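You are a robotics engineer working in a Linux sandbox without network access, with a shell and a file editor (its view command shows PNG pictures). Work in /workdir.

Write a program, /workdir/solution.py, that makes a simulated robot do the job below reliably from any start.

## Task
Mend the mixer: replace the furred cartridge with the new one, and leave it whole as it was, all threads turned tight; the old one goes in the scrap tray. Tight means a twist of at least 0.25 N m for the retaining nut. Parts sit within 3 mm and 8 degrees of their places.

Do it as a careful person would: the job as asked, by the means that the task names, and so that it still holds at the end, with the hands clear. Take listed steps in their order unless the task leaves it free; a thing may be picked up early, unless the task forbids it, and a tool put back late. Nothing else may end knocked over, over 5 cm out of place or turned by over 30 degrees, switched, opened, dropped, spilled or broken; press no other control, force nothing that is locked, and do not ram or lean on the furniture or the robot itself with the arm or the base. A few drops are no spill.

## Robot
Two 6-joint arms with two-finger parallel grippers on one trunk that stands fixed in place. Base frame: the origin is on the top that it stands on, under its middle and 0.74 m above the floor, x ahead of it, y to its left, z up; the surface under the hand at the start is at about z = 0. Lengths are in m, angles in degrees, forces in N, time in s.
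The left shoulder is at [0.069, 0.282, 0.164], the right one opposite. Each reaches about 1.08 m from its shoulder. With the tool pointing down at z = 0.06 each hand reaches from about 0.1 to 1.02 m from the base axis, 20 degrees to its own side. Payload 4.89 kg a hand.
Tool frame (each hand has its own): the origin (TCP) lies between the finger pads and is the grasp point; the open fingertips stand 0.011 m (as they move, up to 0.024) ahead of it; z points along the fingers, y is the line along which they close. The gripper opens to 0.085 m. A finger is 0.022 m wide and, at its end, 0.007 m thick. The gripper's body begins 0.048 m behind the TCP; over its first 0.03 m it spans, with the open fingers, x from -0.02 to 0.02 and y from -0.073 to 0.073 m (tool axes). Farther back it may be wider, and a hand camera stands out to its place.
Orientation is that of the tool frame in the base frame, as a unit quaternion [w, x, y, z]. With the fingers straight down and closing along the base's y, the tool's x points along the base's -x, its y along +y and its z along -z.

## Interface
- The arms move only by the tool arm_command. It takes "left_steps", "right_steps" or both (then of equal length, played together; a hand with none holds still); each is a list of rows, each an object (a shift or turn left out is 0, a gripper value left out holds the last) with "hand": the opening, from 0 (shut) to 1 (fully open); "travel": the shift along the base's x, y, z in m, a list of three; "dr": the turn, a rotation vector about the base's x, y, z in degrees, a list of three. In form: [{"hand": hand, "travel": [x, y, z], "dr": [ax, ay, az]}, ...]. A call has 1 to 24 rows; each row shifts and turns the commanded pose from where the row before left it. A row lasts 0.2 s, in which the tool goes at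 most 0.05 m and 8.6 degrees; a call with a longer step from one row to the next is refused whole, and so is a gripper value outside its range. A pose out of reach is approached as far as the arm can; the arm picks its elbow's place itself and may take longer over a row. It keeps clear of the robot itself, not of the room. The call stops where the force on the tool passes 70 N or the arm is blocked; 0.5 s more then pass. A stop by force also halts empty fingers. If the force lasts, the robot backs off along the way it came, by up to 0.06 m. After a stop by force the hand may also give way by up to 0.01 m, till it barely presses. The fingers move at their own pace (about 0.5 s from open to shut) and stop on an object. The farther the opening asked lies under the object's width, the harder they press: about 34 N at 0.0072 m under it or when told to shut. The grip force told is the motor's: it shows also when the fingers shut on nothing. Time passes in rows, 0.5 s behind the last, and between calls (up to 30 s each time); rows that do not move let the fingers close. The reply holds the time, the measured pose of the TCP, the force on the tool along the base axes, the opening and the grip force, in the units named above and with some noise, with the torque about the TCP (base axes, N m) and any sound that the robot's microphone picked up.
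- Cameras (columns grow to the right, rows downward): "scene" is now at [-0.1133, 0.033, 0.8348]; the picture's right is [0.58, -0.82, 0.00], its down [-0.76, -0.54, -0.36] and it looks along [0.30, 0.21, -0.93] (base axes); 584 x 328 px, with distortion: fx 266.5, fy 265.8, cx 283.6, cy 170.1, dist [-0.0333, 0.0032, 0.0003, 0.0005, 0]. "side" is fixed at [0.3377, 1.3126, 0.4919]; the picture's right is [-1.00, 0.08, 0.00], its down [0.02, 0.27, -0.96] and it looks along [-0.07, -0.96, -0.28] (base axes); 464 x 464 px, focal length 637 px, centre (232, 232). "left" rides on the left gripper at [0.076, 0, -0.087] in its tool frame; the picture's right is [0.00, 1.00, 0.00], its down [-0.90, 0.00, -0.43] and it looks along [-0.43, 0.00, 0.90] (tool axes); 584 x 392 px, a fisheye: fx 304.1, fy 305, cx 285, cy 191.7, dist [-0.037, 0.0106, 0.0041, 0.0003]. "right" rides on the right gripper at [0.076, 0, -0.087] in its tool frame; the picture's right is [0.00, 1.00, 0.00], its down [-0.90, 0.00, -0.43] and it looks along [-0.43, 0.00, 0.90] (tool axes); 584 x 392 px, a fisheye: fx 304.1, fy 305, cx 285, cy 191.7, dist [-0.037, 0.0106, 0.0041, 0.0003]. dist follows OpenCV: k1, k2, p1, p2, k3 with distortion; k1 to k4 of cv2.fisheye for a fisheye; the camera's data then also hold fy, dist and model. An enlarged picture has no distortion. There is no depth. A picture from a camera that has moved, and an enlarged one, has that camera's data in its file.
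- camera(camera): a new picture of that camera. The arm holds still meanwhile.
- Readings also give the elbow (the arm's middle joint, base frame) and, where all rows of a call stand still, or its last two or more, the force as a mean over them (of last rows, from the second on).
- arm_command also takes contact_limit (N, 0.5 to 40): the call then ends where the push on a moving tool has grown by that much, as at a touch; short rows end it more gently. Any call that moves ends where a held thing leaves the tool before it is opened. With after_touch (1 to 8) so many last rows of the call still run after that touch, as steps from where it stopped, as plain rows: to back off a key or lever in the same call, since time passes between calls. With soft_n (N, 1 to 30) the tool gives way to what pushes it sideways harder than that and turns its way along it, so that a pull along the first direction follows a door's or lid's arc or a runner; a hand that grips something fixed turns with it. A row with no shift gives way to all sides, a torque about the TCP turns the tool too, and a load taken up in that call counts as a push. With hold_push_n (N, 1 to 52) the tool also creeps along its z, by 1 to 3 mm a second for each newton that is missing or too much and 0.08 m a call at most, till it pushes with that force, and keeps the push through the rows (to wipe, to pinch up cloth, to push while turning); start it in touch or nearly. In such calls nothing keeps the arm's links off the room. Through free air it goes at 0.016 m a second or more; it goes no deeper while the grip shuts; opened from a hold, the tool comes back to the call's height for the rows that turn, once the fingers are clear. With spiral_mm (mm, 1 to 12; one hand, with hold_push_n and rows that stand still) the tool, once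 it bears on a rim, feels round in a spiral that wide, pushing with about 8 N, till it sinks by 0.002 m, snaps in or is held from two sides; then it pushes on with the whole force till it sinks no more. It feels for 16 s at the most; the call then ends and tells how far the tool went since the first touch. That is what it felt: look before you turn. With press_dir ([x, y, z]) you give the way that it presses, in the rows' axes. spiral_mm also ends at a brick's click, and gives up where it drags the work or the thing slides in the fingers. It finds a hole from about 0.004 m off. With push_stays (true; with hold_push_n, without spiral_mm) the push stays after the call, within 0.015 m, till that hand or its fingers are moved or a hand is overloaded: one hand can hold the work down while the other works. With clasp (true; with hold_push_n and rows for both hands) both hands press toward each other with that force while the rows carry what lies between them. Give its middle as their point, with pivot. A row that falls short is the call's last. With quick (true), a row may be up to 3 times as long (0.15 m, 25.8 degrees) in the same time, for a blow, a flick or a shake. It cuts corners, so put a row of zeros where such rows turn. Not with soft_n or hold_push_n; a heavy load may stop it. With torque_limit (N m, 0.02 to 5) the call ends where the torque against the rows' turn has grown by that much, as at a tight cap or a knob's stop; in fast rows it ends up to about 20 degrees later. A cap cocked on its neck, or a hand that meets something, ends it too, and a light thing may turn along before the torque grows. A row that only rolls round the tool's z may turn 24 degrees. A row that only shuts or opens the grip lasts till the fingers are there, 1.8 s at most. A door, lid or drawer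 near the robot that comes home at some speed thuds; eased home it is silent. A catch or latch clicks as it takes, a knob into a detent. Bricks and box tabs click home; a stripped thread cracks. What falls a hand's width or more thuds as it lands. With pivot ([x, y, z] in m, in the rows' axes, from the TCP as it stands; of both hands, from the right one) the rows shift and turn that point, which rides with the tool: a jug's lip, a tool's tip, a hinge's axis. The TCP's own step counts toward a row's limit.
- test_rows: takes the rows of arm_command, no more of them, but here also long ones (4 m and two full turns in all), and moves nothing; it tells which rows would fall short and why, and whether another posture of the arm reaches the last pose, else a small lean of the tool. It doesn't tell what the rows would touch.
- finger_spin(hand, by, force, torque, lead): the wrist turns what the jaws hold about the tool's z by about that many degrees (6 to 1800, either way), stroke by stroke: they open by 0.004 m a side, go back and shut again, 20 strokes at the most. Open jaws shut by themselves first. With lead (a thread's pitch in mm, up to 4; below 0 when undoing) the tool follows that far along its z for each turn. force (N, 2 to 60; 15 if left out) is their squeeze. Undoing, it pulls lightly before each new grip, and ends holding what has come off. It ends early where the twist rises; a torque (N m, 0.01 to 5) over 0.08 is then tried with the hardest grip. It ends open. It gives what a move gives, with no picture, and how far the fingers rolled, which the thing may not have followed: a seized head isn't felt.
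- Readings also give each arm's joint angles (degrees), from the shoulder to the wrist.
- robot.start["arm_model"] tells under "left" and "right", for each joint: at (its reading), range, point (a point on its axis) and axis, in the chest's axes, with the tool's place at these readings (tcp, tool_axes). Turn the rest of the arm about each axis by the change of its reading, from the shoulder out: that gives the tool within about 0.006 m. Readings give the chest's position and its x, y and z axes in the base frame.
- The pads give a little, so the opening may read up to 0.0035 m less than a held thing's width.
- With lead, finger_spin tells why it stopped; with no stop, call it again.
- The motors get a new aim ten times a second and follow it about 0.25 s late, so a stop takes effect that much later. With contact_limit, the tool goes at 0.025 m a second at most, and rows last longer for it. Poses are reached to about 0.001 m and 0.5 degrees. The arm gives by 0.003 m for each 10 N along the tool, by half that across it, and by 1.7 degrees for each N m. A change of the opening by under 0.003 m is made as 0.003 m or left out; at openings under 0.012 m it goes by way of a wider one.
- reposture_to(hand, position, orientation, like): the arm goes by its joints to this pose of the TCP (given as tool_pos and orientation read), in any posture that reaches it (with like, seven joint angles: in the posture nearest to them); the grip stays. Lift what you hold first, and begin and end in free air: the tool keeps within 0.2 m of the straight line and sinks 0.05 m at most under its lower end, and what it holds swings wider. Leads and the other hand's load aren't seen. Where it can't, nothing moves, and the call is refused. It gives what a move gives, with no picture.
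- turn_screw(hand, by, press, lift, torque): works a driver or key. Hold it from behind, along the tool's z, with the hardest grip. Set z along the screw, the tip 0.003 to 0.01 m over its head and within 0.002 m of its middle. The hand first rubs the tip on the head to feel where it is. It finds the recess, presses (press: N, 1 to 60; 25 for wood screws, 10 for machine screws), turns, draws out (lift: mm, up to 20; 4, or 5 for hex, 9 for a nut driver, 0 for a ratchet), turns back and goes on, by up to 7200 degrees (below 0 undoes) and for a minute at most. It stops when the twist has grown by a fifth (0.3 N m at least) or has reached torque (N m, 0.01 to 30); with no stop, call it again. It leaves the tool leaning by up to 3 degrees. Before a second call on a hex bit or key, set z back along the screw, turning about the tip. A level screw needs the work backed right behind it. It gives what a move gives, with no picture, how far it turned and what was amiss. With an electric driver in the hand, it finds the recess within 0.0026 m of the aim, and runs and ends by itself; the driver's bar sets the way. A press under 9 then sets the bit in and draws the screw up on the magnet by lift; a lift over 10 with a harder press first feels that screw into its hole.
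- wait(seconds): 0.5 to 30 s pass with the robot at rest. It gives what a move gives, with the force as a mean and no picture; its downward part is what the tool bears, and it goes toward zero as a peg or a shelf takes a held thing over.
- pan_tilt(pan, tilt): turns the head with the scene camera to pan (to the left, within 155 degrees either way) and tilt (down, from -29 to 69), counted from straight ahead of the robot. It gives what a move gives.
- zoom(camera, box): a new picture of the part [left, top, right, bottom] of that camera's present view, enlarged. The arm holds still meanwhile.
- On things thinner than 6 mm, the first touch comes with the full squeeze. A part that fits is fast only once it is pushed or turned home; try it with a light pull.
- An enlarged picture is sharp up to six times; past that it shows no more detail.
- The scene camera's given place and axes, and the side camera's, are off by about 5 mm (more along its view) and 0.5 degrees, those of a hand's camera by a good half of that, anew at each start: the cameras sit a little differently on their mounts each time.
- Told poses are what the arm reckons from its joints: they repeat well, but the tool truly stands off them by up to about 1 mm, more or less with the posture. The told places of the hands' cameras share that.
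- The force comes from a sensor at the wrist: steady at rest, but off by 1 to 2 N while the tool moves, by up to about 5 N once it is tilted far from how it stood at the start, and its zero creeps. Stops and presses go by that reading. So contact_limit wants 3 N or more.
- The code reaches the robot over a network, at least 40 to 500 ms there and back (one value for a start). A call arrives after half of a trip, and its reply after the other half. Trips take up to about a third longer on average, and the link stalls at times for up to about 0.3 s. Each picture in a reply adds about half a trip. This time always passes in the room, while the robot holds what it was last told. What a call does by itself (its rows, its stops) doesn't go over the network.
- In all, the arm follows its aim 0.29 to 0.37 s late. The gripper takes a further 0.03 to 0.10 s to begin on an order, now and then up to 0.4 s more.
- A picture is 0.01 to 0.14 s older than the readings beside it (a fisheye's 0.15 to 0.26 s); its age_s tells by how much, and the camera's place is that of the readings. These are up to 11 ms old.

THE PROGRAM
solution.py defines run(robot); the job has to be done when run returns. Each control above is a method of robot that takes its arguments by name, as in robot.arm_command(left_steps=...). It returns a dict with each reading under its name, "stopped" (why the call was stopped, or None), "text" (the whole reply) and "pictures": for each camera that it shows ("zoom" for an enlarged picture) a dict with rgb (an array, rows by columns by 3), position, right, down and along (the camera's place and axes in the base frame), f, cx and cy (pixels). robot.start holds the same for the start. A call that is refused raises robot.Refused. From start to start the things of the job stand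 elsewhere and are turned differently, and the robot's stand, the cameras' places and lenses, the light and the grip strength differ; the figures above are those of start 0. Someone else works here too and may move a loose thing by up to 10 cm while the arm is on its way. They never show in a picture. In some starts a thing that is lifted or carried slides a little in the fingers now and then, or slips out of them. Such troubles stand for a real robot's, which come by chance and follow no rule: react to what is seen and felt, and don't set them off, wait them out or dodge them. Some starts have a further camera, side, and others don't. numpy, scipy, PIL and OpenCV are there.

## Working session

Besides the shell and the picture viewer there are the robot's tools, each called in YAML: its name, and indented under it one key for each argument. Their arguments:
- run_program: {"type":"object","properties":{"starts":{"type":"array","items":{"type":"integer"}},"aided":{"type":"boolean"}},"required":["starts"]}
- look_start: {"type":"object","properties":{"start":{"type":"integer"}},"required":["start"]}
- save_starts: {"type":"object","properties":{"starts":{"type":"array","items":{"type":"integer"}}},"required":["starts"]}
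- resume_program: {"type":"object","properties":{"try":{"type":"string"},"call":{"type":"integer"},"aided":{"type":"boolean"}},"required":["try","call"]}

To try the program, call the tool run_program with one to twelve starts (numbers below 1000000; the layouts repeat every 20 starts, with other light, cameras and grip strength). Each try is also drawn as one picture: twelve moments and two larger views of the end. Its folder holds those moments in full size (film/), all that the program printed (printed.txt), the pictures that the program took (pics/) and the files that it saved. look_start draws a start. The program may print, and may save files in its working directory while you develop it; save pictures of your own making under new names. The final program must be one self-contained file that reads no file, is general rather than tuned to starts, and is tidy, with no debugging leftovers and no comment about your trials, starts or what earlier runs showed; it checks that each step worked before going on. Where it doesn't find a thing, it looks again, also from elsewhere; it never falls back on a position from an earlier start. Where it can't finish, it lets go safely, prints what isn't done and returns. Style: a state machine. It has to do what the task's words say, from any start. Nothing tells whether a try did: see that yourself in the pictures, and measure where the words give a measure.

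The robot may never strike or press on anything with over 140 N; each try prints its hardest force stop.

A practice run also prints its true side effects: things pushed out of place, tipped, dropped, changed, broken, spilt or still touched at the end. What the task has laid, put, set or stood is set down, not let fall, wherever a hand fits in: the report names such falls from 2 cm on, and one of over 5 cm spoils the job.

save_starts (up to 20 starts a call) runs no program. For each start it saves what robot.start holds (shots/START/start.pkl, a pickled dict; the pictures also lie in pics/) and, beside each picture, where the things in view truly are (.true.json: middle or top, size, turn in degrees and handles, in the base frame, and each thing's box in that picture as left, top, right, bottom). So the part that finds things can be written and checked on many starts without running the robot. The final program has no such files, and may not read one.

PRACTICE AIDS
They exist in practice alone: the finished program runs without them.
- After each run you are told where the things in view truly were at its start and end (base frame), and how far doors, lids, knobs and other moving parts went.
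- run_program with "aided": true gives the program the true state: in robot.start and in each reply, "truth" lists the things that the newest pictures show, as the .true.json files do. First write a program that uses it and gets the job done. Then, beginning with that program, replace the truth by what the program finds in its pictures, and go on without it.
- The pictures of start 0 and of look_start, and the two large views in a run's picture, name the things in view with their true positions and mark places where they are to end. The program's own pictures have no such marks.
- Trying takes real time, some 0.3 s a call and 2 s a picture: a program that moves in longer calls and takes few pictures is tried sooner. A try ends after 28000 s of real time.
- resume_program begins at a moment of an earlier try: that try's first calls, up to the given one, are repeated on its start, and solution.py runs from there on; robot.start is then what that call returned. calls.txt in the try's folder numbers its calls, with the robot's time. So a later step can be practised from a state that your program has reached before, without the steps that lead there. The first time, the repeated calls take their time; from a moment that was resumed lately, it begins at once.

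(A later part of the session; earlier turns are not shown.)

```bash
cd /workdir; cat src/e_job.py
```

```text
# ----------------------------------------------------------------------------- the parts

class Part:
    """A part of the mixer, given in mm.  Its seat counts from the table, the other heights from its underside."""

    def __init__(self, name, shape, width, radius, height, grip, squeeze, seat, nose=0.0):
        self.name, self.shape = name, shape
        self.width, self.radius, self.height, self.grip, self.squeeze, self.seat, self.nose = (
            MM * np.array([width, radius, height, grip, squeeze, seat, nose]))
        self.grasp = downward((0, 0, self.grip), 0)
        self.box = corners((-self.radius, self.radius), (-self.radius, self.radius), (0, self.height))
        self.outline = np.vstack([self.box, corners(np.linspace(0, self.nose, 4), (0,), (self.height / 2, self.height))])

    def prism(self, pose):
        return Prism(pose, 0, max(0, self.nose - self.radius), 0, self.radius, pose[2, 3] + self.height)


LEVER = Part("lever", SHAPES["lever"], width=48, radius=24, height=33, grip=25.6, squeeze=10, seat=151, nose=93)
DOME = Part("dome", SHAPES["dome"], width=52, radius=26, height=33, grip=28, squeeze=10, seat=115)
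NUT = Part("nut", SHAPES["nut"], width=47, radius=24, height=22, grip=24, squeeze=10, seat=119)
RING = Part("ring", SHAPES["ring"], width=33, radius=17, height=8, grip=24.5, squeeze=5, seat=129)
OLD = Part("old cartridge", SHAPES["old"], width=24, radius=18, height=68, grip=57, squeeze=5, seat=99, nose=20)
NEW = Part("new cartridge", SHAPES["new"], width=24, radius=18, height=68, grip=57, squeeze=5, seat=99, nose=20)

STEM_TOP = 0.168
OVER_MIXER = 0.235
TRAY_FLOOR, PLATE_TOP = 0.004, 0.0138
PITCH, NUT_TURN = 0.0015, 1090
PLATE_BOX = corners((-0.08, 0.12), (-0.085, 0.085), (PLATE_TOP,))


class Prism(namedtuple("Prism", "pose x0 x1 half rounding top")):
    """Something that stands in the way: a rectangle with a rounded border, from the table up to top."""

    def distance(self, points):
        x, y, _ = apply(inv(self.pose), points).T
        return np.hypot(x - np.clip(x, self.x0, self.x1), np.maximum(np.abs(y) - self.half, 0)) - self.rounding


def hand_points(opening):
    """Points on the lower side of the hand, in the tool's frame."""
    half, across = opening / 2, np.linspace(-1, 1, 3)
    return np.vstack([corners(0.011 * across, (-half - 0.008, -half, half, half + 0.008), (0.023, 0)),
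                      corners(0.018 * across, (-half - 0.035, -half - 0.02, half + 0.02, half + 0.035), (-0.012,)),
                      corners(0.035 * across, np.linspace(-0.075, 0.075, 7), (-0.045,)),
                      corners((0.055, 0.08, 0.105), 0.03 * across, (-0.062,))])


def grown(points, margin):
    return points + margin * np.sign(points - points.mean(0)) * (1, 1, 0)


def level(pose, height):
    return frame([*pose[:2, 3], height], yaw_of(pose))


# ----------------------------------------------------------------------------- the job

class Job:
    def __init__(self, robot):
        self.robot, self.left, self.arm = robot, Arm(robot, "left"), Arm(robot, "right")
        self.steps = ([(part, "off") for part in (LEVER, DOME, NUT, RING, OLD)]
                      + [(part, "on") for part in (NEW, RING, NUT, DOME, LEVER)])
        self.places, self.troubles, self.calibrated = {}, 0, False
        self.mixer = self.scrap = self.spares = self.table = self.held = self.lost_at = None

    @property
    def part(self):
        return self.steps[0][0]

    @property
    def dismantling(self):
        return self.steps[0][1] == "off"

    def seat(self, part):
        return self.mixer @ frame((0, 0, part.seat))

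    # ---- ways

    def obstacles(self, but=None):
        things = [Prism(self.mixer, -0.07, 0.11, 0.075, 0, PLATE_TOP), Prism(self.mixer, -0.029, 0.029, 0.029, 0.006, 0.033),
                  Prism(self.mixer, 0, 0.105, 0, 0.018, 0.113), Prism(self.mixer, 0, 0, 0, 0.027, 0.15),
                  Prism(self.mixer, 0, 0, 0, 0.007, STEM_TOP)]
        if LEVER not in self.places and self.arm.load is not LEVER:
            things.append(LEVER.prism(self.seat(LEVER)))
        for tray, top in ((self.scrap, 0.03), (self.spares, 0.012)):
            things += [Prism(tray @ frame(yaw=yaw), 0.058, 0.065, 0.065, 0, top) for yaw in (0, 90, 180, 270)]
        return things + [part.prism(pose) for part, pose in self.places.items() if part is not but]

    def shortfall(self, points, things, margin, floor):
        """How much higher these points have to be to clear the things."""
        tops = np.max([np.where(thing.distance(points) < margin, thing.top, floor) for thing in things], 0)
        return np.max(np.maximum(tops, floor) - points[:, 2])

    def travel(self, goal, opening=None, rest=1):
        """Goes to the goal in an arch over what stands in the way."""
        arm, things, arch = self.arm, self.obstacles(), []
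        points = np.vstack([hand_points(arm.opening), hand_points(opening or arm.opening)]
                           + ([apply(self.held, arm.load.outline)] if arm.load else []))
        poses = arm.way(arm.pose, goal, pace=0.01)
        for k, pose in enumerate(poses):
            lift = max(0.0, self.shortfall(apply(pose, points), things, 0.022, 0.02) + 0.008)
            while len(arch) > 1 and ((arch[-1][1] - arch[-2][1]) * (k - arch[-1][0])
                                     <= (lift - arch[-1][1]) * (arch[-1][0] - arch[-2][0])):
                arch.pop()
            arch.append((k, lift))
        arm.move(*[raised(poses[k], lift) for k, lift in arch if lift > 0], goal, opening=opening, rest=rest)

    def choose(self, options, part):
        """Of these tool poses, each with its cost, the best that is in reach and leaves the open hand room."""
        things, points = self.obstacles(but=part), hand_points(part.width + 0.016)
        costs = [cost + (abs(self.arm.roll(goal)) > 160)
                 + sum(self.shortfall(apply(goal, points), things, margin, -0.01) > 0 for margin in (0.001, 0.004, 0.008))
                 for cost, goal in options]
        for k in np.argsort(costs)[:25]:
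            if self.arm.reaches(raised(options[k][1], 0.06), options[k][1]):
                return options[k][1]
        raise Trouble(f"the arm does not reach far enough for the {part.name}")

    def choose_grasp(self, part, pose):
        turns = (0, 15, -15, 30, -30, 180, 150, -150) if part is LEVER else range(-180, 180, 15)
        return self.choose([(abs(turn) / 400, pose @ frame(yaw=turn) @ part.grasp) for turn in turns], part)

    def choose_spot(self, part):
        """A bare place on the table beyond the mixer, with room for the hand."""
        xy, room = self.table.xy, self.table.clearance()
        points = np.dstack([xy, np.zeros(room.shape)]).reshape(-1, 3)
        for thing in self.obstacles():
            room = np.minimum(room, thing.distance(points).reshape(room.shape) + (0.01 if thing.top < 0.05 else -0.02))
        if part is LEVER:
            room = np.minimum(room, np.roll(room, 18, 0) + 0.025)
        cost = norm(xy - self.mixer[:2, 3], axis=-1) - 6 * np.minimum(room, 0.07) + 2 * np.maximum(-0.1 - xy[..., 1], 0)
        free = (room > 0.05) & (xy[..., 0] > self.mixer[0, 3] + 0.1) & (norm(xy - self.arm.base, axis=-1) < 0.8)
        if not free.any():
            raise Trouble(f"there is no room for the {part.name}")
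        return frame([*xy[free][np.argmin(cost[free])], 0], 180)

    # ---- looks

    def look(self, points):
        load = self.arm.load
        blinds = placed([tube(load.radius + 0.002, -0.002, load.height)], self.arm.pose @ self.held) if load else []
        return self.arm.look(points, blinds)

    def see_mixer(self, turn=0.0):
        """Goes over the mixer and takes its pose anew."""
        for reach in (0.018, 0.006):
            self.travel(self.mixer @ downward((0, 0, OVER_MIXER), turn), rest=2)
            view = self.look(apply(self.mixer, np.vstack([PLATE_BOX, (0, 0, STEM_TOP)])))
            pose, quality, _ = max((fit([view], PLATE, self.mixer, (8, 8, 0.3, 0.01, 0.01, 4), r) for r in (0.005, reach)), key=lambda f: f[1])
            TAG(view, 'mixer', pose=pose); d = inv(self.mixer) @ pose; LOG('  mixer', round(quality, 2), (d[:3, 3] * 1000).round(2), round(yaw_of(d), 2))
            if quality < 0.6:
                raise Moved("the mixer is not where it was")
            shift = norm((pose - self.mixer)[:2, 3])
            self.mixer = raised(pose, self.mixer[2, 3] - pose[2, 3])
            if shift < 0.004:
                return

    def see_held(self):
        """Takes the pose of the part in the fingers anew."""
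        part = self.arm.load
        view = self.arm.look(apply(self.arm.pose @ self.held, grown(part.box, 0.012)))
        guess = view.tool @ self.held
        pose, quality, _ = fit([view], part.shape, guess, (2, 2, 2, 2, 2, 3 if part.nose else 0.01), 0.002)
        if quality < 0.7:
            starts = [view.tool @ nudge((x, 0, z, 0, pitch, 0)) @ self.held
                      for x in (-3, 3) for z in (0, 5, 10) for pitch in (-12, -4, 4, 12)]
            pose, quality, _ = max((fit([view], part.shape, start, (3, 3, 3, 4, 4, 5 if part.nose else 0.01), 0.004)
                                    for start in starts), key=lambda f: f[1])
        d = inv(guess) @ pose
        TAG(view, 'held ' + part.name, pose=pose, guess=guess); LOG('  held', round(quality, 2), (d[:3, 3] * 1000).round(2), rotation_between(np.eye(4), d).round(1))
        if quality < 0.5:
            raise Trouble(f"the {part.name} is not seen in the fingers")
        self.held = inv(view.tool) @ pose

    def see_loose(self, part, around, half, heights):
        """The pose of the part, if it stands near that pose on one of these heights."""
        view = self.arm.look(apply(around, grown(part.outline, half + 0.01)))
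        turns = range(0, 360, 10) if part is LEVER else (0, 30, 60) if part.nose else (0,)
        found = search(view, part.shape, [level(around, z) @ frame(yaw=turn) for turn in turns for z in heights], half)
        spread = (2, 2, 0.01, 0.01, 0.01, 6 if part.nose else 0.01)
        pose, quality, _ = max((fit([view], part.shape, f[1], spread, 0.002) for f in found[:4]), key=lambda f: f[1])
        if part is NEW and quality > 0.5:
            lugged = find_lug(view, pose)
            pose, quality, _ = (pose, 0, 0) if lugged is None else fit([view], part.shape, lugged, spread, 0.0015)
        TAG(view, 'loose ' + part.name, pose=pose, around=around); LOG('  loose', round(found[0][0], 2), round(quality, 2), (pose[:3, 3] * 1000).round(1), round(yaw_of(pose), 1))
        return pose if quality > (0.6 if half < 0.1 else 0.4) else None

    def see_seated(self, part):
        stack = [] if part in (OLD, NEW, LEVER) else placed(NEW.shape.solids, self.seat(NEW))
        view = self.arm.look(apply(self.seat(part), grown(part.box, 0.012)), stack)
        pose, quality, _ = fit([view], part.shape, self.seat(part), (0.3, 0.3, 3, 0.5, 0.5, 3 if part.nose else 0.01), 0.003)
        d = inv(self.seat(part)) @ pose
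        TAG(view, 'seated ' + part.name, pose=pose, seat=self.seat(part)); LOG('  seated', round(quality, 2), (d[:3, 3] * 1000).round(2), rotation_between(np.eye(4), d).round(1))

    def see_scrap(self):
        self.travel(level(self.scrap, 0) @ frame(yaw=180 - yaw_of(self.scrap)) @ downward((-0.03, 0, 0.2), 0))
        view = self.look(apply(self.scrap, corners((-0.15, 0.15), (-0.15, 0.15), (0,)))); TAG(view, 'scrap')
        table = Map(view, 0.03)
        tray, score = table.rectangle(table.red, 0.13, 0.12)
        LOG('  scrap', round(score, 2), tray[:2, 3], self.scrap[:2, 3])
        if score < 0.7:
            raise Moved("the scrap tray is not where it was")
        self.scrap = tray

    # ---- grips

    def take(self, part, pose, goal):
        arm = self.arm
        arm.move(goal @ frame((0, 0, part.grip - part.height - 0.035)), opening=part.width + 0.016, rest=0)
        if arm.feel(goal, 8, 0.005):
            raise Trouble(f"the fingers met something on their way to the {part.name}")
        self.held = inv(arm.pose) @ pose
        self.close(part)

    def close(self, part):
        self.arm.grip(part.width - part.squeeze)
        if abs(self.arm.opening - part.width) > 2.5 * MM:
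            raise Trouble(f"the fingers have missed the {part.name}")
        self.arm.load = part

    def release(self):
        self.arm.load = None
        self.arm.grip(self.arm.opening + 0.016)

    def pull(self):
        """Draws a push fit off, harder each time, and rocks it a little."""
        arm = self.arm
        there, back = (row(turn=arm.pose[:3, 0] * rock) for rock in (0.8, -0.8))
        for lift in (0.003, 0.0015, 0.001, 0.001, 0.001, 0.001, 0.001):
            arm.shift(lift)
            LOG('  pull', arm.force[2], arm.height, arm.sounds)
            if arm.force[2] < -20:
                arm.play([there, {}, back, back, {}, there, {}, {}])
                LOG('  rock', arm.force[2], arm.height, arm.sounds)
            if arm.force[2] > -4:
                return
        arm.shift(arm.force[2] / arm.STIFFNESS)
        raise Trouble(f"the {arm.load.name} does not come off")

    def regrip_nut(self, roll, rise):
        """Takes the nut anew, square on its axis, with the last joint at roll."""
        arm = self.arm
        self.release()
        arm.spin(roll - arm.roll(arm.pose))
        pose = self.seat(NUT) @ frame((0, 0, rise), yaw_of(arm.pose) - yaw_of(self.mixer))
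        arm.move(pose @ NUT.grasp)
        self.held = inv(NUT.grasp)
        self.close(NUT)

    def unscrew(self):
        arm = self.arm
        arm.spin(24, PITCH, 8)
        for stroke in range(1, 8):
            arm.spin(138 - arm.roll(arm.pose), PITCH)
            if stroke > 3 or self.troubles:
                arm.shift(0.0025)
                if arm.force[2] > -4:
                    return
                arm.shift(-0.0025)
            self.regrip_nut(-150, PITCH * min(288 * stroke, NUT_TURN) / 360)
        raise Trouble("the nut does not come off")

    def screw(self):
        arm, turn = self.arm, 0
        for _ in range(7):
            self.regrip_nut(138, PITCH * max(NUT_TURN - turn, 0) / 360)
            start, brisk = arm.roll(arm.pose), np.clip(NUT_TURN - 60 - turn, 0, 288)
            stiff = brisk > 0 and arm.spin(-brisk, PITCH, torque_limit=0.25)
            if not stiff and brisk < 280:
                stiff = arm.spin(brisk - 288, PITCH, 6, torque_limit=0.2)
            turn += start - arm.roll(arm.pose)
            LOG('  screwed', round(turn), stiff, arm.twist, arm.force)
            for _ in range(12 * stiff):
                arm.play([row(turn=(0, 0, -2)), {}, {}])
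                if abs(arm.twist) > 0.4:
                    return
        raise Trouble("the nut does not get tight")

    def press_home(self):
        arm = self.arm
        arm.sounds.clear()
        for _ in range(10):
            arm.shift(-0.002)
            if arm.sounds or arm.force[2] > 48:
                break
        LOG('  pressed', arm.sounds, arm.force, round((arm.pose @ self.held)[2, 3] * 1000, 1))
        arm.shift(max(0, arm.force[2] - 3) / arm.STIFFNESS)

    # ---- states: each returns the next

    def park(self):
        left = self.left
        x, y = left.pose[:2, 3] - left.base
        places = [np.r_[left.base + 0.5 * frame(yaw=yaw)[:2, 0], 0.45] for yaw in np.linspace(np.degrees(np.arctan2(y, x)), 140, 6)[1:]]
        left.move(*[downward(place, left.middle_yaw(place)) for place in places], rest=0)
        return self.survey

    def survey(self):
        arm = self.arm
        arm.move(raised(arm.pose, max(0.0, OVER_MIXER - arm.height)), downward((0.45, 0, 0.42), 180), rest=0)
        self.robot.pan_tilt(pan=0, tilt=62)
        lens = self.robot.camera(camera="scene")["pictures"]["scene"]
        picture = zoom(self.robot, "scene", lens, View(lens, camera_pose(lens)).pixels(corners((0.05, 0.75), (-0.44, 0.58), (0,))))
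        view = View(picture, camera_pose(picture)); TAG(view, 'survey')
        table = self.table = Map(view, 0.012)
        plate, score = table.rectangle(0.5 * table.blue + 0.5 * (table.seen & ~table.wood), 0.18, 0.15)
        fits = [fit([view], PLATE, plate @ frame(yaw=yaw) @ frame((-0.02, 0, 0)), (10, 10, 1, 0.1, 0.1, 5), 0.008) for yaw in (0, 180)]
        self.mixer = level(max(fits, key=lambda f: f[1])[0], 0)
        self.scrap, red = table.rectangle(table.red, 0.13, 0.12)
        self.spares, green = table.rectangle(table.green, 0.13, 0.12)
        LOG('survey', np.array([score, fits[0][1], fits[1][1], red, green]).round(2), self.mixer[:2, 3], round(yaw_of(self.mixer)))
        if self.calibrated:
            return self.resume
        self.places[NEW] = frame([*self.spares[:2, 3], TRAY_FLOOR], 180)
        return self.calibrate

    def calibrate(self):
        arm, views = self.arm, []
        top = self.mixer @ downward((0, 0, 0.25), 0)
        arm.move(raised(top, 0.05), top, rest=2)
        roll = arm.roll(top)
        for turn in (0, 72, -144) if abs(roll) < 95 else -np.sign(roll) * np.array([0, 72, 72]):
            if turn:
                arm.spin(turn)
                arm.play([{}])
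            views.append(arm.look(apply(self.mixer, np.vstack([PLATE_BOX, corners((-0.03, 0.03), (-0.03, 0.03), (0.18,))])))); TAG(views[-1], 'cal')
        mixer, quality, change = fit(views, WHOLE_MIXER, self.mixer, (15, 15, 0.1, 0.15, 0.15, 3), 0.018, (3, 3, 5, 0.4, 0.4, 0.4))
        LOG('cal', round(quality, 2), (change[:3, 3] * 1000).round(1), rotation_between(np.eye(4), change).round(2), mixer[:3, 3], round(yaw_of(mixer), 1))
        if quality < 0.7:
            raise Moved("the mixer is not where it was")
        self.mixer, arm.mount, self.calibrated = mixer, arm.mount @ change, True
        arm.spin(roll - arm.roll(arm.pose))
        return self.resume

    def resume(self):
        """Goes on with the present step from where its part is."""
        if not self.steps:
            return None
        LOG('==', self.part.name, self.steps[0][1], self.arm.reading['time'], 'call', self.robot.n); SAVE(self)
        if self.arm.load:
            return self.lay_down if self.dismantling else self.put_on
        if self.lost_at is not None:
            return self.search
        if self.part in self.places:
            return self.pick_up
        return self.unfasten if self.dismantling else self.fasten

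    def step_done(self):
        self.steps.pop(0)
        self.troubles = 0
        return self.resume

    def unfasten(self):
        arm, part = self.arm, self.part
        self.see_mixer()
        self.see_seated(part)
        pose = self.seat(part)
        if part is NUT:
            arm.spin(-150 - arm.roll(arm.pose))
            pose = pose @ frame(yaw=yaw_of(arm.pose) - yaw_of(pose))
        arm.sounds.clear()
        self.take(part, pose, pose @ part.grasp)
        try:
            if part in (LEVER, DOME):
                self.pull()
            if part is NUT:
                self.unscrew()
            if arm.feel(raised(arm.pose, 0.012), 8, 0.002):
                raise Trouble(f"the {part.name} is stuck")
        except Slipped:
            raise
        except Trouble:
            self.release()
            raise
        arm.move(raised(arm.pose, max(STEM_TOP + 0.008 - (arm.pose @ self.held)[2, 3], 0)), rest=0)
        if part is NUT:
            arm.spin(30 - arm.roll(arm.pose))
        return self.lay_down

    def lay_down(self):
        arm, part = self.arm, self.part
        if part is OLD:
            self.see_scrap()
        spot = frame([*self.scrap[:2, 3], TRAY_FLOOR], 180) if part is OLD else self.choose_spot(part)
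        if part not in (LEVER, NEW):
            spot = spot @ frame(yaw=yaw_of(arm.pose @ self.held) - yaw_of(arm.pose))
        shifts = corners((-0.025, 0, 0.025), (-0.025, 0, 0.025), (0,)) if part is OLD else np.zeros((1, 3))
        turns = (0,) if part is LEVER else (0, 45, -45, 90, -90)
        spot = self.choose([(10 * norm(shift) + abs(turn) / 400, frame(shift) @ spot @ frame(yaw=turn) @ inv(self.held))
                            for shift in shifts for turn in turns], part) @ self.held
        self.travel(raised(spot, 0.035) @ inv(self.held))
        self.see_held()
        arm.move(raised(spot, 0.008) @ inv(self.held), rest=0)
        if not arm.feel(raised(spot, -0.006) @ inv(self.held), 4, 0.001):
            raise Trouble(f"the {part.name} does not reach the table")
        pose = arm.pose @ self.held
        LOG('  laid', (spot[:3, 3]).round(3), ((pose - spot)[:3, 3] * 1000).round(1))
        self.release()
        self.places[part] = level(pose, spot[2, 3])
        arm.move(raised(arm.pose, 0.045), rest=0)
        return self.step_done if self.dismantling else self.resume

    def pick_up(self):
        arm, part = self.arm, self.part
        pose = self.places[part]
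        for rise, half in [(0.057, 0.06)] * (part is NEW) + [(0.06, 0.02)]:
            self.travel(raised(self.choose_grasp(part, pose), part.height - part.grip + rise), opening=arm.STROKE, rest=2)
            pose = self.see_loose(part, pose, half, [pose[2, 3]])
            if pose is None:
                self.lost_at = self.places.pop(part)
                raise Trouble(f"the {part.name} is not where it was")
            self.places[part] = pose
        self.take(part, pose, self.choose_grasp(part, pose))
        del self.places[part]
        arm.move(raised(arm.pose, 0.03), rest=0)
        return self.lay_down if self.dismantling else self.put_on

    def put_on(self):
        arm, part = self.arm, self.part
        turn = yaw_of(arm.pose) - yaw_of(arm.pose @ self.held)
        if not part.nose:
            self.held, turn = self.held @ frame(yaw=turn), 0
        self.see_mixer(turn)
        self.see_held()
        goal = self.seat(part) @ inv(self.held)
        arm.move(raised(goal, (0.131 if part is NEW else STEM_TOP + 0.004) - part.seat))
        for attempt in range(4):
            touched = arm.feel(raised(goal, -0.004), 6 + 2 * attempt, 0.0025)
            LOG('  seat', touched, ((arm.pose - goal)[:3, 3] * 1000).round(1), arm.force)
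            if arm.height - goal[2, 3] < (0.0065 if part is NUT else 0.003):
                return self.fasten
            arm.shift(0.002)
        raise Trouble(f"the {part.name} does not go on")

    def fasten(self):
        arm, part = self.arm, self.part
        if part in (DOME, LEVER):
            self.press_home()
        if part is NUT:
            self.screw()
        self.release()
        arm.move(raised(arm.pose, OVER_MIXER - arm.height), rest=0)
        if part is NUT:
            arm.spin(arm.roll(self.mixer @ part.grasp) - arm.roll(arm.pose))
        self.see_mixer()
        self.see_seated(part)
        return self.step_done

    def search(self):
        arm, part = self.arm, self.part
        self.travel(downward([*self.lost_at[:2, 3], 0.2], 180), opening=arm.STROKE, rest=2)
        pose = self.see_loose(part, frame([*self.lost_at[:2, 3], 0], 180), 0.12, (0, TRAY_FLOOR, PLATE_TOP))
        if pose is None:
            raise RuntimeError('lost')
        self.places[part], self.lost_at = pose, None
        return self.pick_up

    def run(self):
        state = self.park
        while state:
            try:
                state = state()
            except Trouble as trouble:
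                LOG('!!', repr(trouble)); print(trouble)
                self.troubles += 1
                if self.troubles > 2:
                    raise
                if isinstance(trouble, Slipped):
                    self.lost_at, self.arm.load = self.arm.pose, None
                state = self.survey if isinstance(trouble, Moved) else self.resume
        LOG('done', self.arm.reading['time'])


def run(robot):
    Job(robot).run()
```

```bash
cd /workdir; cat src/dev.py; cat b.sh x.sh rs.sh lg.sh; cat dev/load.py
```

```text
# ======================================================================= development only
import pickle, traceback, time as _time
np.set_printoptions(precision=4, suppress=True, linewidth=170)
_LOG = []
_F = open('trace.txt', 'w')
_print = print
def print(*a):
    _print(*a); _print('#', *a, file=_F, flush=True)
def LOG(*a): _print('#', *a, file=_F, flush=True)
def TAG(view, tag, **k):
    view.meta.update(tag=tag, **k)
    if hasattr(view, 'tool'): view.meta['tool'] = view.tool
    with open('views.pkl', 'wb') as f: pickle.dump(_LOG, f)
_vinit = View.__init__
def _vi(self, picture, pose, blinds=()):
    _vinit(self, picture, pose, blinds)
    self.meta = dict(n=picture.get('n'), f=picture['f'], cx=picture['cx'], cy=picture['cy'], cam=pose, truth=picture.get('truth'), reading=_Proxy.last)
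    _LOG.append(self.meta)
View.__init__ = _vi
class _Proxy:
    last = None
    def __init__(s, r):
        if not r.start.get('pictures', {}).get('right'): r.start['pictures'] = dict(r.start.get('pictures') or {}, **r.camera(camera='right')['pictures'], **r.camera(camera='left')['pictures'])
        s._r = r; s.start = r.start; s.Refused = r.Refused; s.n = 0; s.seen = {}
    def __getattr__(s, name):
        def call(**k):
            r = getattr(s._r, name)(**k); s.n += 1
            side = 'left' if 'left_steps' in k else 'right'
            rows = k.get(side + '_steps')
            d = f'{s.n:4d} {name[:7]}'
            if rows:
                hands = [round(x['hand'] * 85, 1) for x in rows if 'hand' in x]
                d += f" {side[0]} n={len(rows)} d={(np.sum([x.get('travel', [0, 0, 0]) for x in rows], 0) * 1000).round(1)} r={np.sum([x.get('dr', [0, 0, 0]) for x in rows], 0).round(1)} {hands or ''}"
            d += ' ' + ' '.join(f'{a}={np.round(b, 2) if not isinstance(b, str) else b}' for a, b in k.items() if not a.endswith('steps'))
            if 'time' in r:
                _Proxy.last = {a: b for a, b in r.items() if a not in ('text', 'pictures', 'truth')}
                d += f" -> t={r['time']} p={r[side + '_tool_pos']} j6={r[side + '_joint angles'][-1]} F={r[side + '_force']} M={r[side + '_moment']} w={r[side + '_gripper_width']} g={r[side + '_gripper_force']}"
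            if r.get('stopped'): d += f"\n        STOP {r['stopped']}"
            for ln in r.get('text', '').split('\n'):
                if ln and ln != 'taken' and not ln.startswith(('time:', 'left_', 'right_', 'chest', 'head pan', 'left joints', 'right joints')) and 'times; it has' not in ln and ln != r.get('stopped'): d += '\n        >> ' + ln[:200]
            for p in (r.get('pictures') or {}).values(): p['n'] = s.n; p['truth'] = r.get('truth')
            for t in r.get('truth') or []:
                c = t.get('centre')
                if c is None or 'switch' in t['name']: continue
                key = (tuple(c), t.get('yaw'), t.get('tilt'))
                if s.seen.get(t['name']) != key: d += f"\n        true {t['name']} {c} yaw {t.get('yaw')} tilt {t.get('tilt')}"
                s.seen[t['name']] = key
            _print(d, file=_F, flush=True)
            return r
        return call
_PARTS = {p.name: p for p in (LEVER, DOME, NUT, RING, OLD, NEW)}
class _P(pickle.Pickler):
    def persistent_id(s, o):
        if isinstance(o, Part): return o.name
        if isinstance(o, Map): return ('map', o.__dict__)
        if isinstance(o, Prism): return ('prism', tuple(o))
class _U(pickle.Unpickler):
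    def persistent_load(s, i):
        if isinstance(i, str): return _PARTS[i]
        if i[0] == 'prism': return Prism(*i[1])
        m = Map.__new__(Map); m.__dict__ = i[1]; return m
def SAVE(job):
    import gzip
    d = {k: v for k, v in job.__dict__.items() if k not in ('robot', 'left', 'arm') and not callable(v)}
    with gzip.open(f'state{job.robot.n}.pkl', 'wb') as f: _P(f).dump((d, job.arm.mount, job.arm.told_mount, job.arm.load))
def RESTORE(robot):
    import gzip, io, base64
    job = Job(robot); d, job.arm.mount, job.arm.told_mount, job.arm.load = _U(io.BytesIO(gzip.decompress(base64.b64decode(_STATE)))).load()
    job.__dict__.update(d); robot.n = _CALL + 2; return job
_run = run
def run(robot):
    p = _Proxy(robot)
    try: _run(p)
    except Exception:
        LOG(traceback.format_exc()[-700:]); print(traceback.format_exc().strip().split('\n')[-1])
        for c in ('right', 'scene'): p.camera(camera=c)
    with open('views.pkl', 'wb') as f: pickle.dump(_LOG, f)
#!/bin/sh
cd /workdir/src; cat a_geom.py b_shapes.py c_vision.py d_arm.py e_job.py dev.py > ../solution.py; cd /tmp; python3 -m pyflakes /workdir/solution.py 2>/dev/null; python3 -m py_compile /workdir/solution.py
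#!/bin/sh
# experiment: stdin defines run(robot)
cd /workdir/src; cat > /tmp/exp.py; cat a_geom.py b_shapes.py c_vision.py d_arm.py e_job.py /tmp/exp.py dev.py > ../solution.py
#!/bin/sh
# rs.sh run call [< code that defines run(robot), may use RESTORE(robot)]
cd /workdir
{ echo "_CALL=$2"; echo "_STATE='$(base64 -w0 runs/$1/state$2.pkl)'"; if [ "$3" = x ]; then cat; else printf 'def run(robot):\n    job = RESTORE(robot); job.park = job.resume; job.run()\n'; fi; } | ./x.sh
#!/bin/sh
# compact log of a run: lg.sh run [pattern]
grep '^#' /workdir/runs/$1/trace.txt | grep -v '^#   mixer 1.0' | sed 's/^# *//; s/  */ /g; s/\[ /[/g; s/ \]/]/g' | awk '/^==/{printf "\n"} {printf "%s | ", $0} END{print ""}' | cut -c1-${2:-600}
import pickle,os,sys,glob,time
from PIL import Image
for f in ('a_geom','b_shapes','c_vision','d_arm'): exec(open(f'/workdir/src/{f}.py').read())
np.set_printoptions(precision=3,suppress=True,linewidth=170)
def views(run):
    run=glob.glob(f'/workdir/runs/{run}*')[0]
    L=pickle.load(open(run+'/views.pkl','rb'));out=[]
    files=sorted(f for f in glob.glob(run+'/pics/*_zoom.png'))
    import json
    J=[json.load(open(f[:-3]+'json')) for f in files]
    k=0
    for m in L:
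        for j in range(k,len(files)):
            d=J[j]
            if abs(d.get('f',d.get('focal_px',0))-m['f'])<.06: break
        else: continue
        k=j
        v=View(dict(rgb=np.array(Image.open(files[j]).convert('RGB')),f=m['f'],cx=m['cx'],cy=m['cy']),m['cam'].copy());v.meta=m;v.file=files[j];v.tag=m.get('tag') or ''
        r=m['reading'];side=m.get('side','right')
        if r and v.tag!='survey' and 'scene' not in v.tag:
            w,x,y,z=r[side+'_orientation'];v.tool=m.get('tool',frame(r[side+'_tool_pos'],rotation=Rotation.from_quat([x,y,z,w]).as_matrix()))
            half=r[side+'_gripper_width']/2
            fingers = [block(-0.0125, 0.0125, y, y + 0.012, -0.03, 0.026) for y in (half + 0.0003, -half - 0.0123)]
            links = [block(-0.022, 0.022, y, y + 0.04, -0.08, -0.005) for y in (half + 0.0003, -half - 0.0403)]
            v.blinds=placed(fingers+links,v.tool)
        v.truth={t['name']:t for t in m['truth'] or []}
        out.append(v)
    return out
def tagged(V,t): return [v for v in V if v.tag==t][0]
def draw(v,shape,pose,reach=.0006,z=2):
    im=cv2.resize(np.array(Image.open(v.file).convert('RGB')),None,fx=z,fy=z,interpolation=cv2.INTER_CUBIC)
    E=shape.visible(v,pose)
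    if len(E):
        px,_,_=drawn(v,pose,E);q,n,w=match(v,pose,E,reach)
        for a,b,c in zip(px,q,w):
            ok=c>0 and norm(a-b)<max(.7,.00035*v.scale(pose[:3,3]))
            cv2.circle(im,tuple(int(t) for t in (a+.5)*z),2,(0,255,0) if ok else (255,0,255),-1)
    return im
def sheet(ims,out,cols=3,size=520):
    ims=[cv2.resize(i,(size,int(size*i.shape[0]/i.shape[1])),interpolation=cv2.INTER_AREA) for i in ims]
    W=np.zeros((size*((len(ims)+cols-1)//cols),size*cols,3),np.uint8)
    for k,i in enumerate(ims): W[k//cols*size:k//cols*size+i.shape[0],k%cols*size:k%cols*size+size]=i[:size]
    Image.fromarray(W).save('/workdir/v/'+out)
```

```bash
cd /workdir; grep -n '== lever on' -A 60 runs/026_start1/trace.txt | cut -c1-260; grep -n '== lever on' runs/026_start*/trace.txt
```

```text
431:# == lever on 370.9 call 228
432- 229 test_ro r n=4 d=[ 188.2  -64.9 -209.4] r=[-0.1 -0.3  5.8]  
433-        >> every row is in reach
434- 230 arm_com r n=8 d=[ 188.2  -64.9 -142. ] r=[-0.1 -0.3  5.8] [85.0]  -> t=374.9 p=[0.4441, -0.0591, 0.0921] j6=28.6 F=[-0.5, -0.2, 0.3] M=[0.02, -0.08, 0.03] w=0.0848 g=0.2
435- 231 zoom camera=right box=[180.46   0.   385.78 267.78]
436-#   loose 0.92 0.87 [444.7 -59.8  -0. ] -180.0
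437- 232 test_ro r n=2 d=[  0.6  -0.7 -66.5] r=[0.  0.3 0.1]  
438-        >> every row is in reach
439- 233 arm_com r n=1 d=[  0.6  -0.7 -24.1] r=[0.  0.3 0.1] [64.0]  -> t=377.6 p=[0.4446, -0.0597, 0.0685] j6=27.9 F=[-0.3, -0.4, 0.4] M=[0.07, -0.05, 0.03] w=0.064 g=0.2
440- 234 arm_com r n=9 d=[  0.1  -0.1 -42.9] r=[-0.1 -0.1 -0.4]  contact_limit=8 -> t=380.3 p=[0.4453, -0.0597, 0.0248] j6=28.3 F=[0.0, -0.6, 0.6] M=[0.09, -0.01, 0.01] w=0.064 g=0.1
441- 235 arm_com r n=1 d=[0 0 0] r=[0 0 0] [38.0]  -> t=381.6 p=[0.4453, -0.0597, 0.0251] j6=28.3 F=[0.5, -0.4, 0.2] M=[0.07, 0.07, 0.01] w=0.048 g=48.8
442- 236 arm_com r n=1 d=[ 0.  0. 30.] r=[0. 0. 0.]   -> t=382.7 p=[0.4454, -0.0595, 0.0552] j6=28.5 F=[0.3, -0.5, -1.6] M=[0.07, 0.02, -0.02] w=0.048 g=48.2
443-        true tap lever [0.411, -0.06, 0.046] yaw -90.0 tilt 0
444- 237 arm_com r n=9 d=[-189.4   65.2  179.8] r=[ 0.3  0.1 -5.7]   -> t=385.5 p=[0.2556, 0.0058, 0.2344] j6=54.2 F=[0.3, -0.1, -0.7] M=[0.02, -0.01, -0.01] w=0.048 g=48.8
445-        true tap lever [0.221, 0.009, 0.225] yaw -96.0 tilt 0
446- 238 zoom camera=right box=[200.83  19.67 368.2  196.56]
447-        true tap lever [0.222, 0.009, 0.226] yaw -96.0 tilt 0
448-#   mixer 0.77 [ 0.2  -0.33  0.15] 0.01
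449- 239 zoom camera=right box=[175.42 156.68 391.89 330.31]
450-        true tap lever [0.221, 0.009, 0.226] yaw -96.0 tilt 0
451-#   held 1.0 [-0.02 -0.13 -0.18] [-0.   0.2  0.1]
452- 240 arm_com r n=2 d=[  0.9   0.1 -37.4] r=[ 0.2  0.2 -0.2]   -> t=387.8 p=[0.256, 0.0052, 0.197] j6=54.5 F=[0.0, 0.0, -0.8] M=[0.01, -0.03, 0.0] w=0.048 g=47.9
453-        true tap lever [0.222, 0.009, 0.188] yaw -96.0 tilt 0
454- 241 arm_com r n=11 d=[  0.5   0.7 -25. ] r=[-0.4  0.2  0.2]  contact_limit=6 -> t=390.7 p=[0.2562, 0.0062, 0.1775] j6=54.5 F=[0.2, -0.2, 1.0] M=[0.03, 0.0, 0.01] w=0.048 g=48.4
455-        STOP stopped in row 11 (right hand): the force on the tool changed by as much as was asked; the commanded pose now lies on the row's line, as far along as the tool got
456-        true tap lever [0.222, 0.01, 0.169] yaw -96.0 tilt 0
457-#   seat True [-0.3  0.3  1.5] [ 0.2 -0.2  1. ]
458- 242 arm_com r n=4 d=[ 0.  0. -2.] r=[0. 0. 0.]   -> t=392.5 p=[0.2563, 0.0062, 0.1775] j6=54.6 F=[0.1, -0.5, 5.7] M=[-0.03, 0.04, 0.01] w=0.048 g=48.4
459- 243 arm_com r n=4 d=[ 0.  0. -2.] r=[0. 0. 0.]   -> t=394.2 p=[0.2564, 0.0063, 0.1774] j6=54.6 F=[-1.2, -2.6, 10.5] M=[0.0, 0.06, 0.02] w=0.048 g=48.3
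460- 244 arm_com r n=4 d=[ 0.  0. -2.] r=[0. 0. 0.]   -> t=395.9 p=[0.2565, 0.0063, 0.1774] j6=54.6 F=[-1.3, -2.5, 13.0] M=[-0.11, 0.11, 0.02] w=0.048 g=48.4
461- 245 arm_com r n=4 d=[ 0.  0. -2.] r=[0. 0. 0.]   -> t=397.6 p=[0.2565, 0.0064, 0.1773] j6=54.5 F=[-2.2, -3.5, 18.3] M=[-0.13, 0.13, 0.02] w=0.048 g=48.3
462-        true tap lever [0.223, 0.01, 0.168] yaw -96.0 tilt 0
463- 246 arm_com r n=4 d=[ 0.  0. -2.] r=[0. 0. 0.]   -> t=399.3 p=[0.2566, 0.0065, 0.1773] j6=54.6 F=[-3.6, -5.2, 22.9] M=[-0.03, 0.04, 0.02] w=0.048 g=48.5
464- 247 arm_com r n=4 d=[ 0.  0. -2.] r=[0. 0. 0.]   -> t=401.0 p=[0.257, 0.0065, 0.1772] j6=54.6 F=[-3.9, -6.2, 27.3] M=[-0.04, 0.08, 0.02] w=0.048 g=48.8
465- 248 arm_com r n=4 d=[ 0.  0. -2.] r=[0. 0. 0.]   -> t=402.7 p=[0.257, 0.0066, 0.1751] j6=54.6 F=[-4.5, -5.6, 28.4] M=[-0.22, 0.01, 0.03] w=0.048 g=48.6
466- 249 arm_com r n=4 d=[ 0.  0. -2.] r=[0. 0. 0.]   -> t=404.4 p=[0.2569, 0.0064, 0.1732] j6=54.6 F=[-1.6, -6.6, 29.6] M=[-0.1, 0.08, 0.03] w=0.048 g=48.8
467-        true tap lever [0.222, 0.01, 0.168] yaw -96.0 tilt 0
468- 250 arm_com r n=4 d=[ 0.  0. -2.] r=[0. 0. 0.]   -> t=406.1 p=[0.2571, 0.0065, 0.1718] j6=54.6 F=[-2.0, -6.7, 30.1] M=[-0.11, 0.03, 0.02] w=0.048 g=48.1
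469- 251 arm_com r n=4 d=[ 0.  0. -2.] r=[0. 0. 0.]   -> t=407.8 p=[0.2573, 0.0064, 0.1691] j6=54.6 F=[-1.7, -6.1, 29.7] M=[-0.15, 0.04, 0.02] w=0.048 g=47.1
470-#   pressed [] [-1.7 -6.1 29.7] 144.1
471- 252 arm_com r n=4 d=[0.  0.  8.1] r=[0. 0. 0.]   -> t=409.5 p=[0.257, 0.0063, 0.1692] j6=54.6 F=[1.1, -3.0, 11.2] M=[0.0, 0.0, 0.01] w=0.048 g=47.2
472-        true tap lever [0.222, 0.01, 0.169] yaw -96.0 tilt 0
473- 253 arm_com r n=1 d=[0 0 0] r=[0 0 0] [64.0]  -> t=412.1 p=[0.257, 0.0062, 0.1693] j6=54.6 F=[-0.2, -0.2, 0.1] M=[0.02, -0.03, 0.01] w=0.0648 g=0.1
474- 254 arm_com r n=2 d=[ 0.   0.  65.7] r=[-0.  0. -0.]   -> t=413.4 p=[0.2568, 0.0063, 0.2318] j6=54.6 F=[-0.2, 0.2, -0.4] M=[-0.04, -0.03, 0.0] w=0.0648 g=0.1
475- 255 arm_com r n=3 d=[-1.  -0.3  3.2] r=[-0.  -0.2  0.4]   -> t=414.9 p=[0.2556, 0.006, 0.2346] j6=54.2 F=[0.6, -0.5, 0.0] M=[0.07, 0.08, -0.02] w=0.0648 g=0.0
476- 256 zoom camera=right box=[201.08  19.95 368.21 196.73]
477-#   mixer 1.0 [0.04 0.32 0.28] 0.0
478- 257 zoom camera=right box=[212.93 126.59 354.66 256.31]
479-#   seated 0.99 [ 0.06 -0.43  1.85] [ 0.   0.4 -0.3]
480-# done 414.9
runs/026_start1/trace.txt:431:# == lever on 370.9 call 228
runs/026_start3/trace.txt:415:# == lever on 310.9 call 223
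runs/026_start4/trace.txt:439:# == lever on 348.6 call 238
runs/026_start6/trace.txt:407:# == lever on 314.7 call 223
runs/026_start7/trace.txt:422:# == lever on 330.4 call 223
```

```bash
cd /workdir; grep -n 'true.*leaflet\|^# ==' runs/026_start1/trace.txt | cut -c1-200; cat runs/026_start1/printed.txt | head; ls runs/026_start1 runs/026_start1/film
```

```text
9:        true mixer leaflet [0.497, 0.277, 0.133] yaw -90.0 tilt 0
25:# == lever off 26.1 call 15
64:# == dome off 54.3 call 34
105:# == nut off 80.4 call 51
161:# == ring off 148.0 call 86
190:# == old cartridge off 171.0 call 101
227:# == new cartridge on 197.1 call 119
265:# == ring on 225.8 call 140
298:# == nut on 250.8 call 158
302:        true mixer leaflet [0.514, 0.284, 0.133] yaw -87.0 tilt 0
389:# == dome on 333.4 call 204
431:# == lever on 370.9 call 228
runs/026_start1:
calls.txt
film
film.png
pics
printed.txt
solution.py
state101.pkl
state119.pkl
state140.pkl
state15.pkl
state158.pkl
state204.pkl
state228.pkl
state34.pkl
state51.pkl
state86.pkl
trace.txt
views.pkl

runs/026_start1/film:
00_0s.png
01_19s.png
02_41s.png
03_65s.png
04_90s.png
05_114s.png
06_141s.png
07_179s.png
08_224s.png
09_279s.png
10_348s.png
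11_416s.png
```

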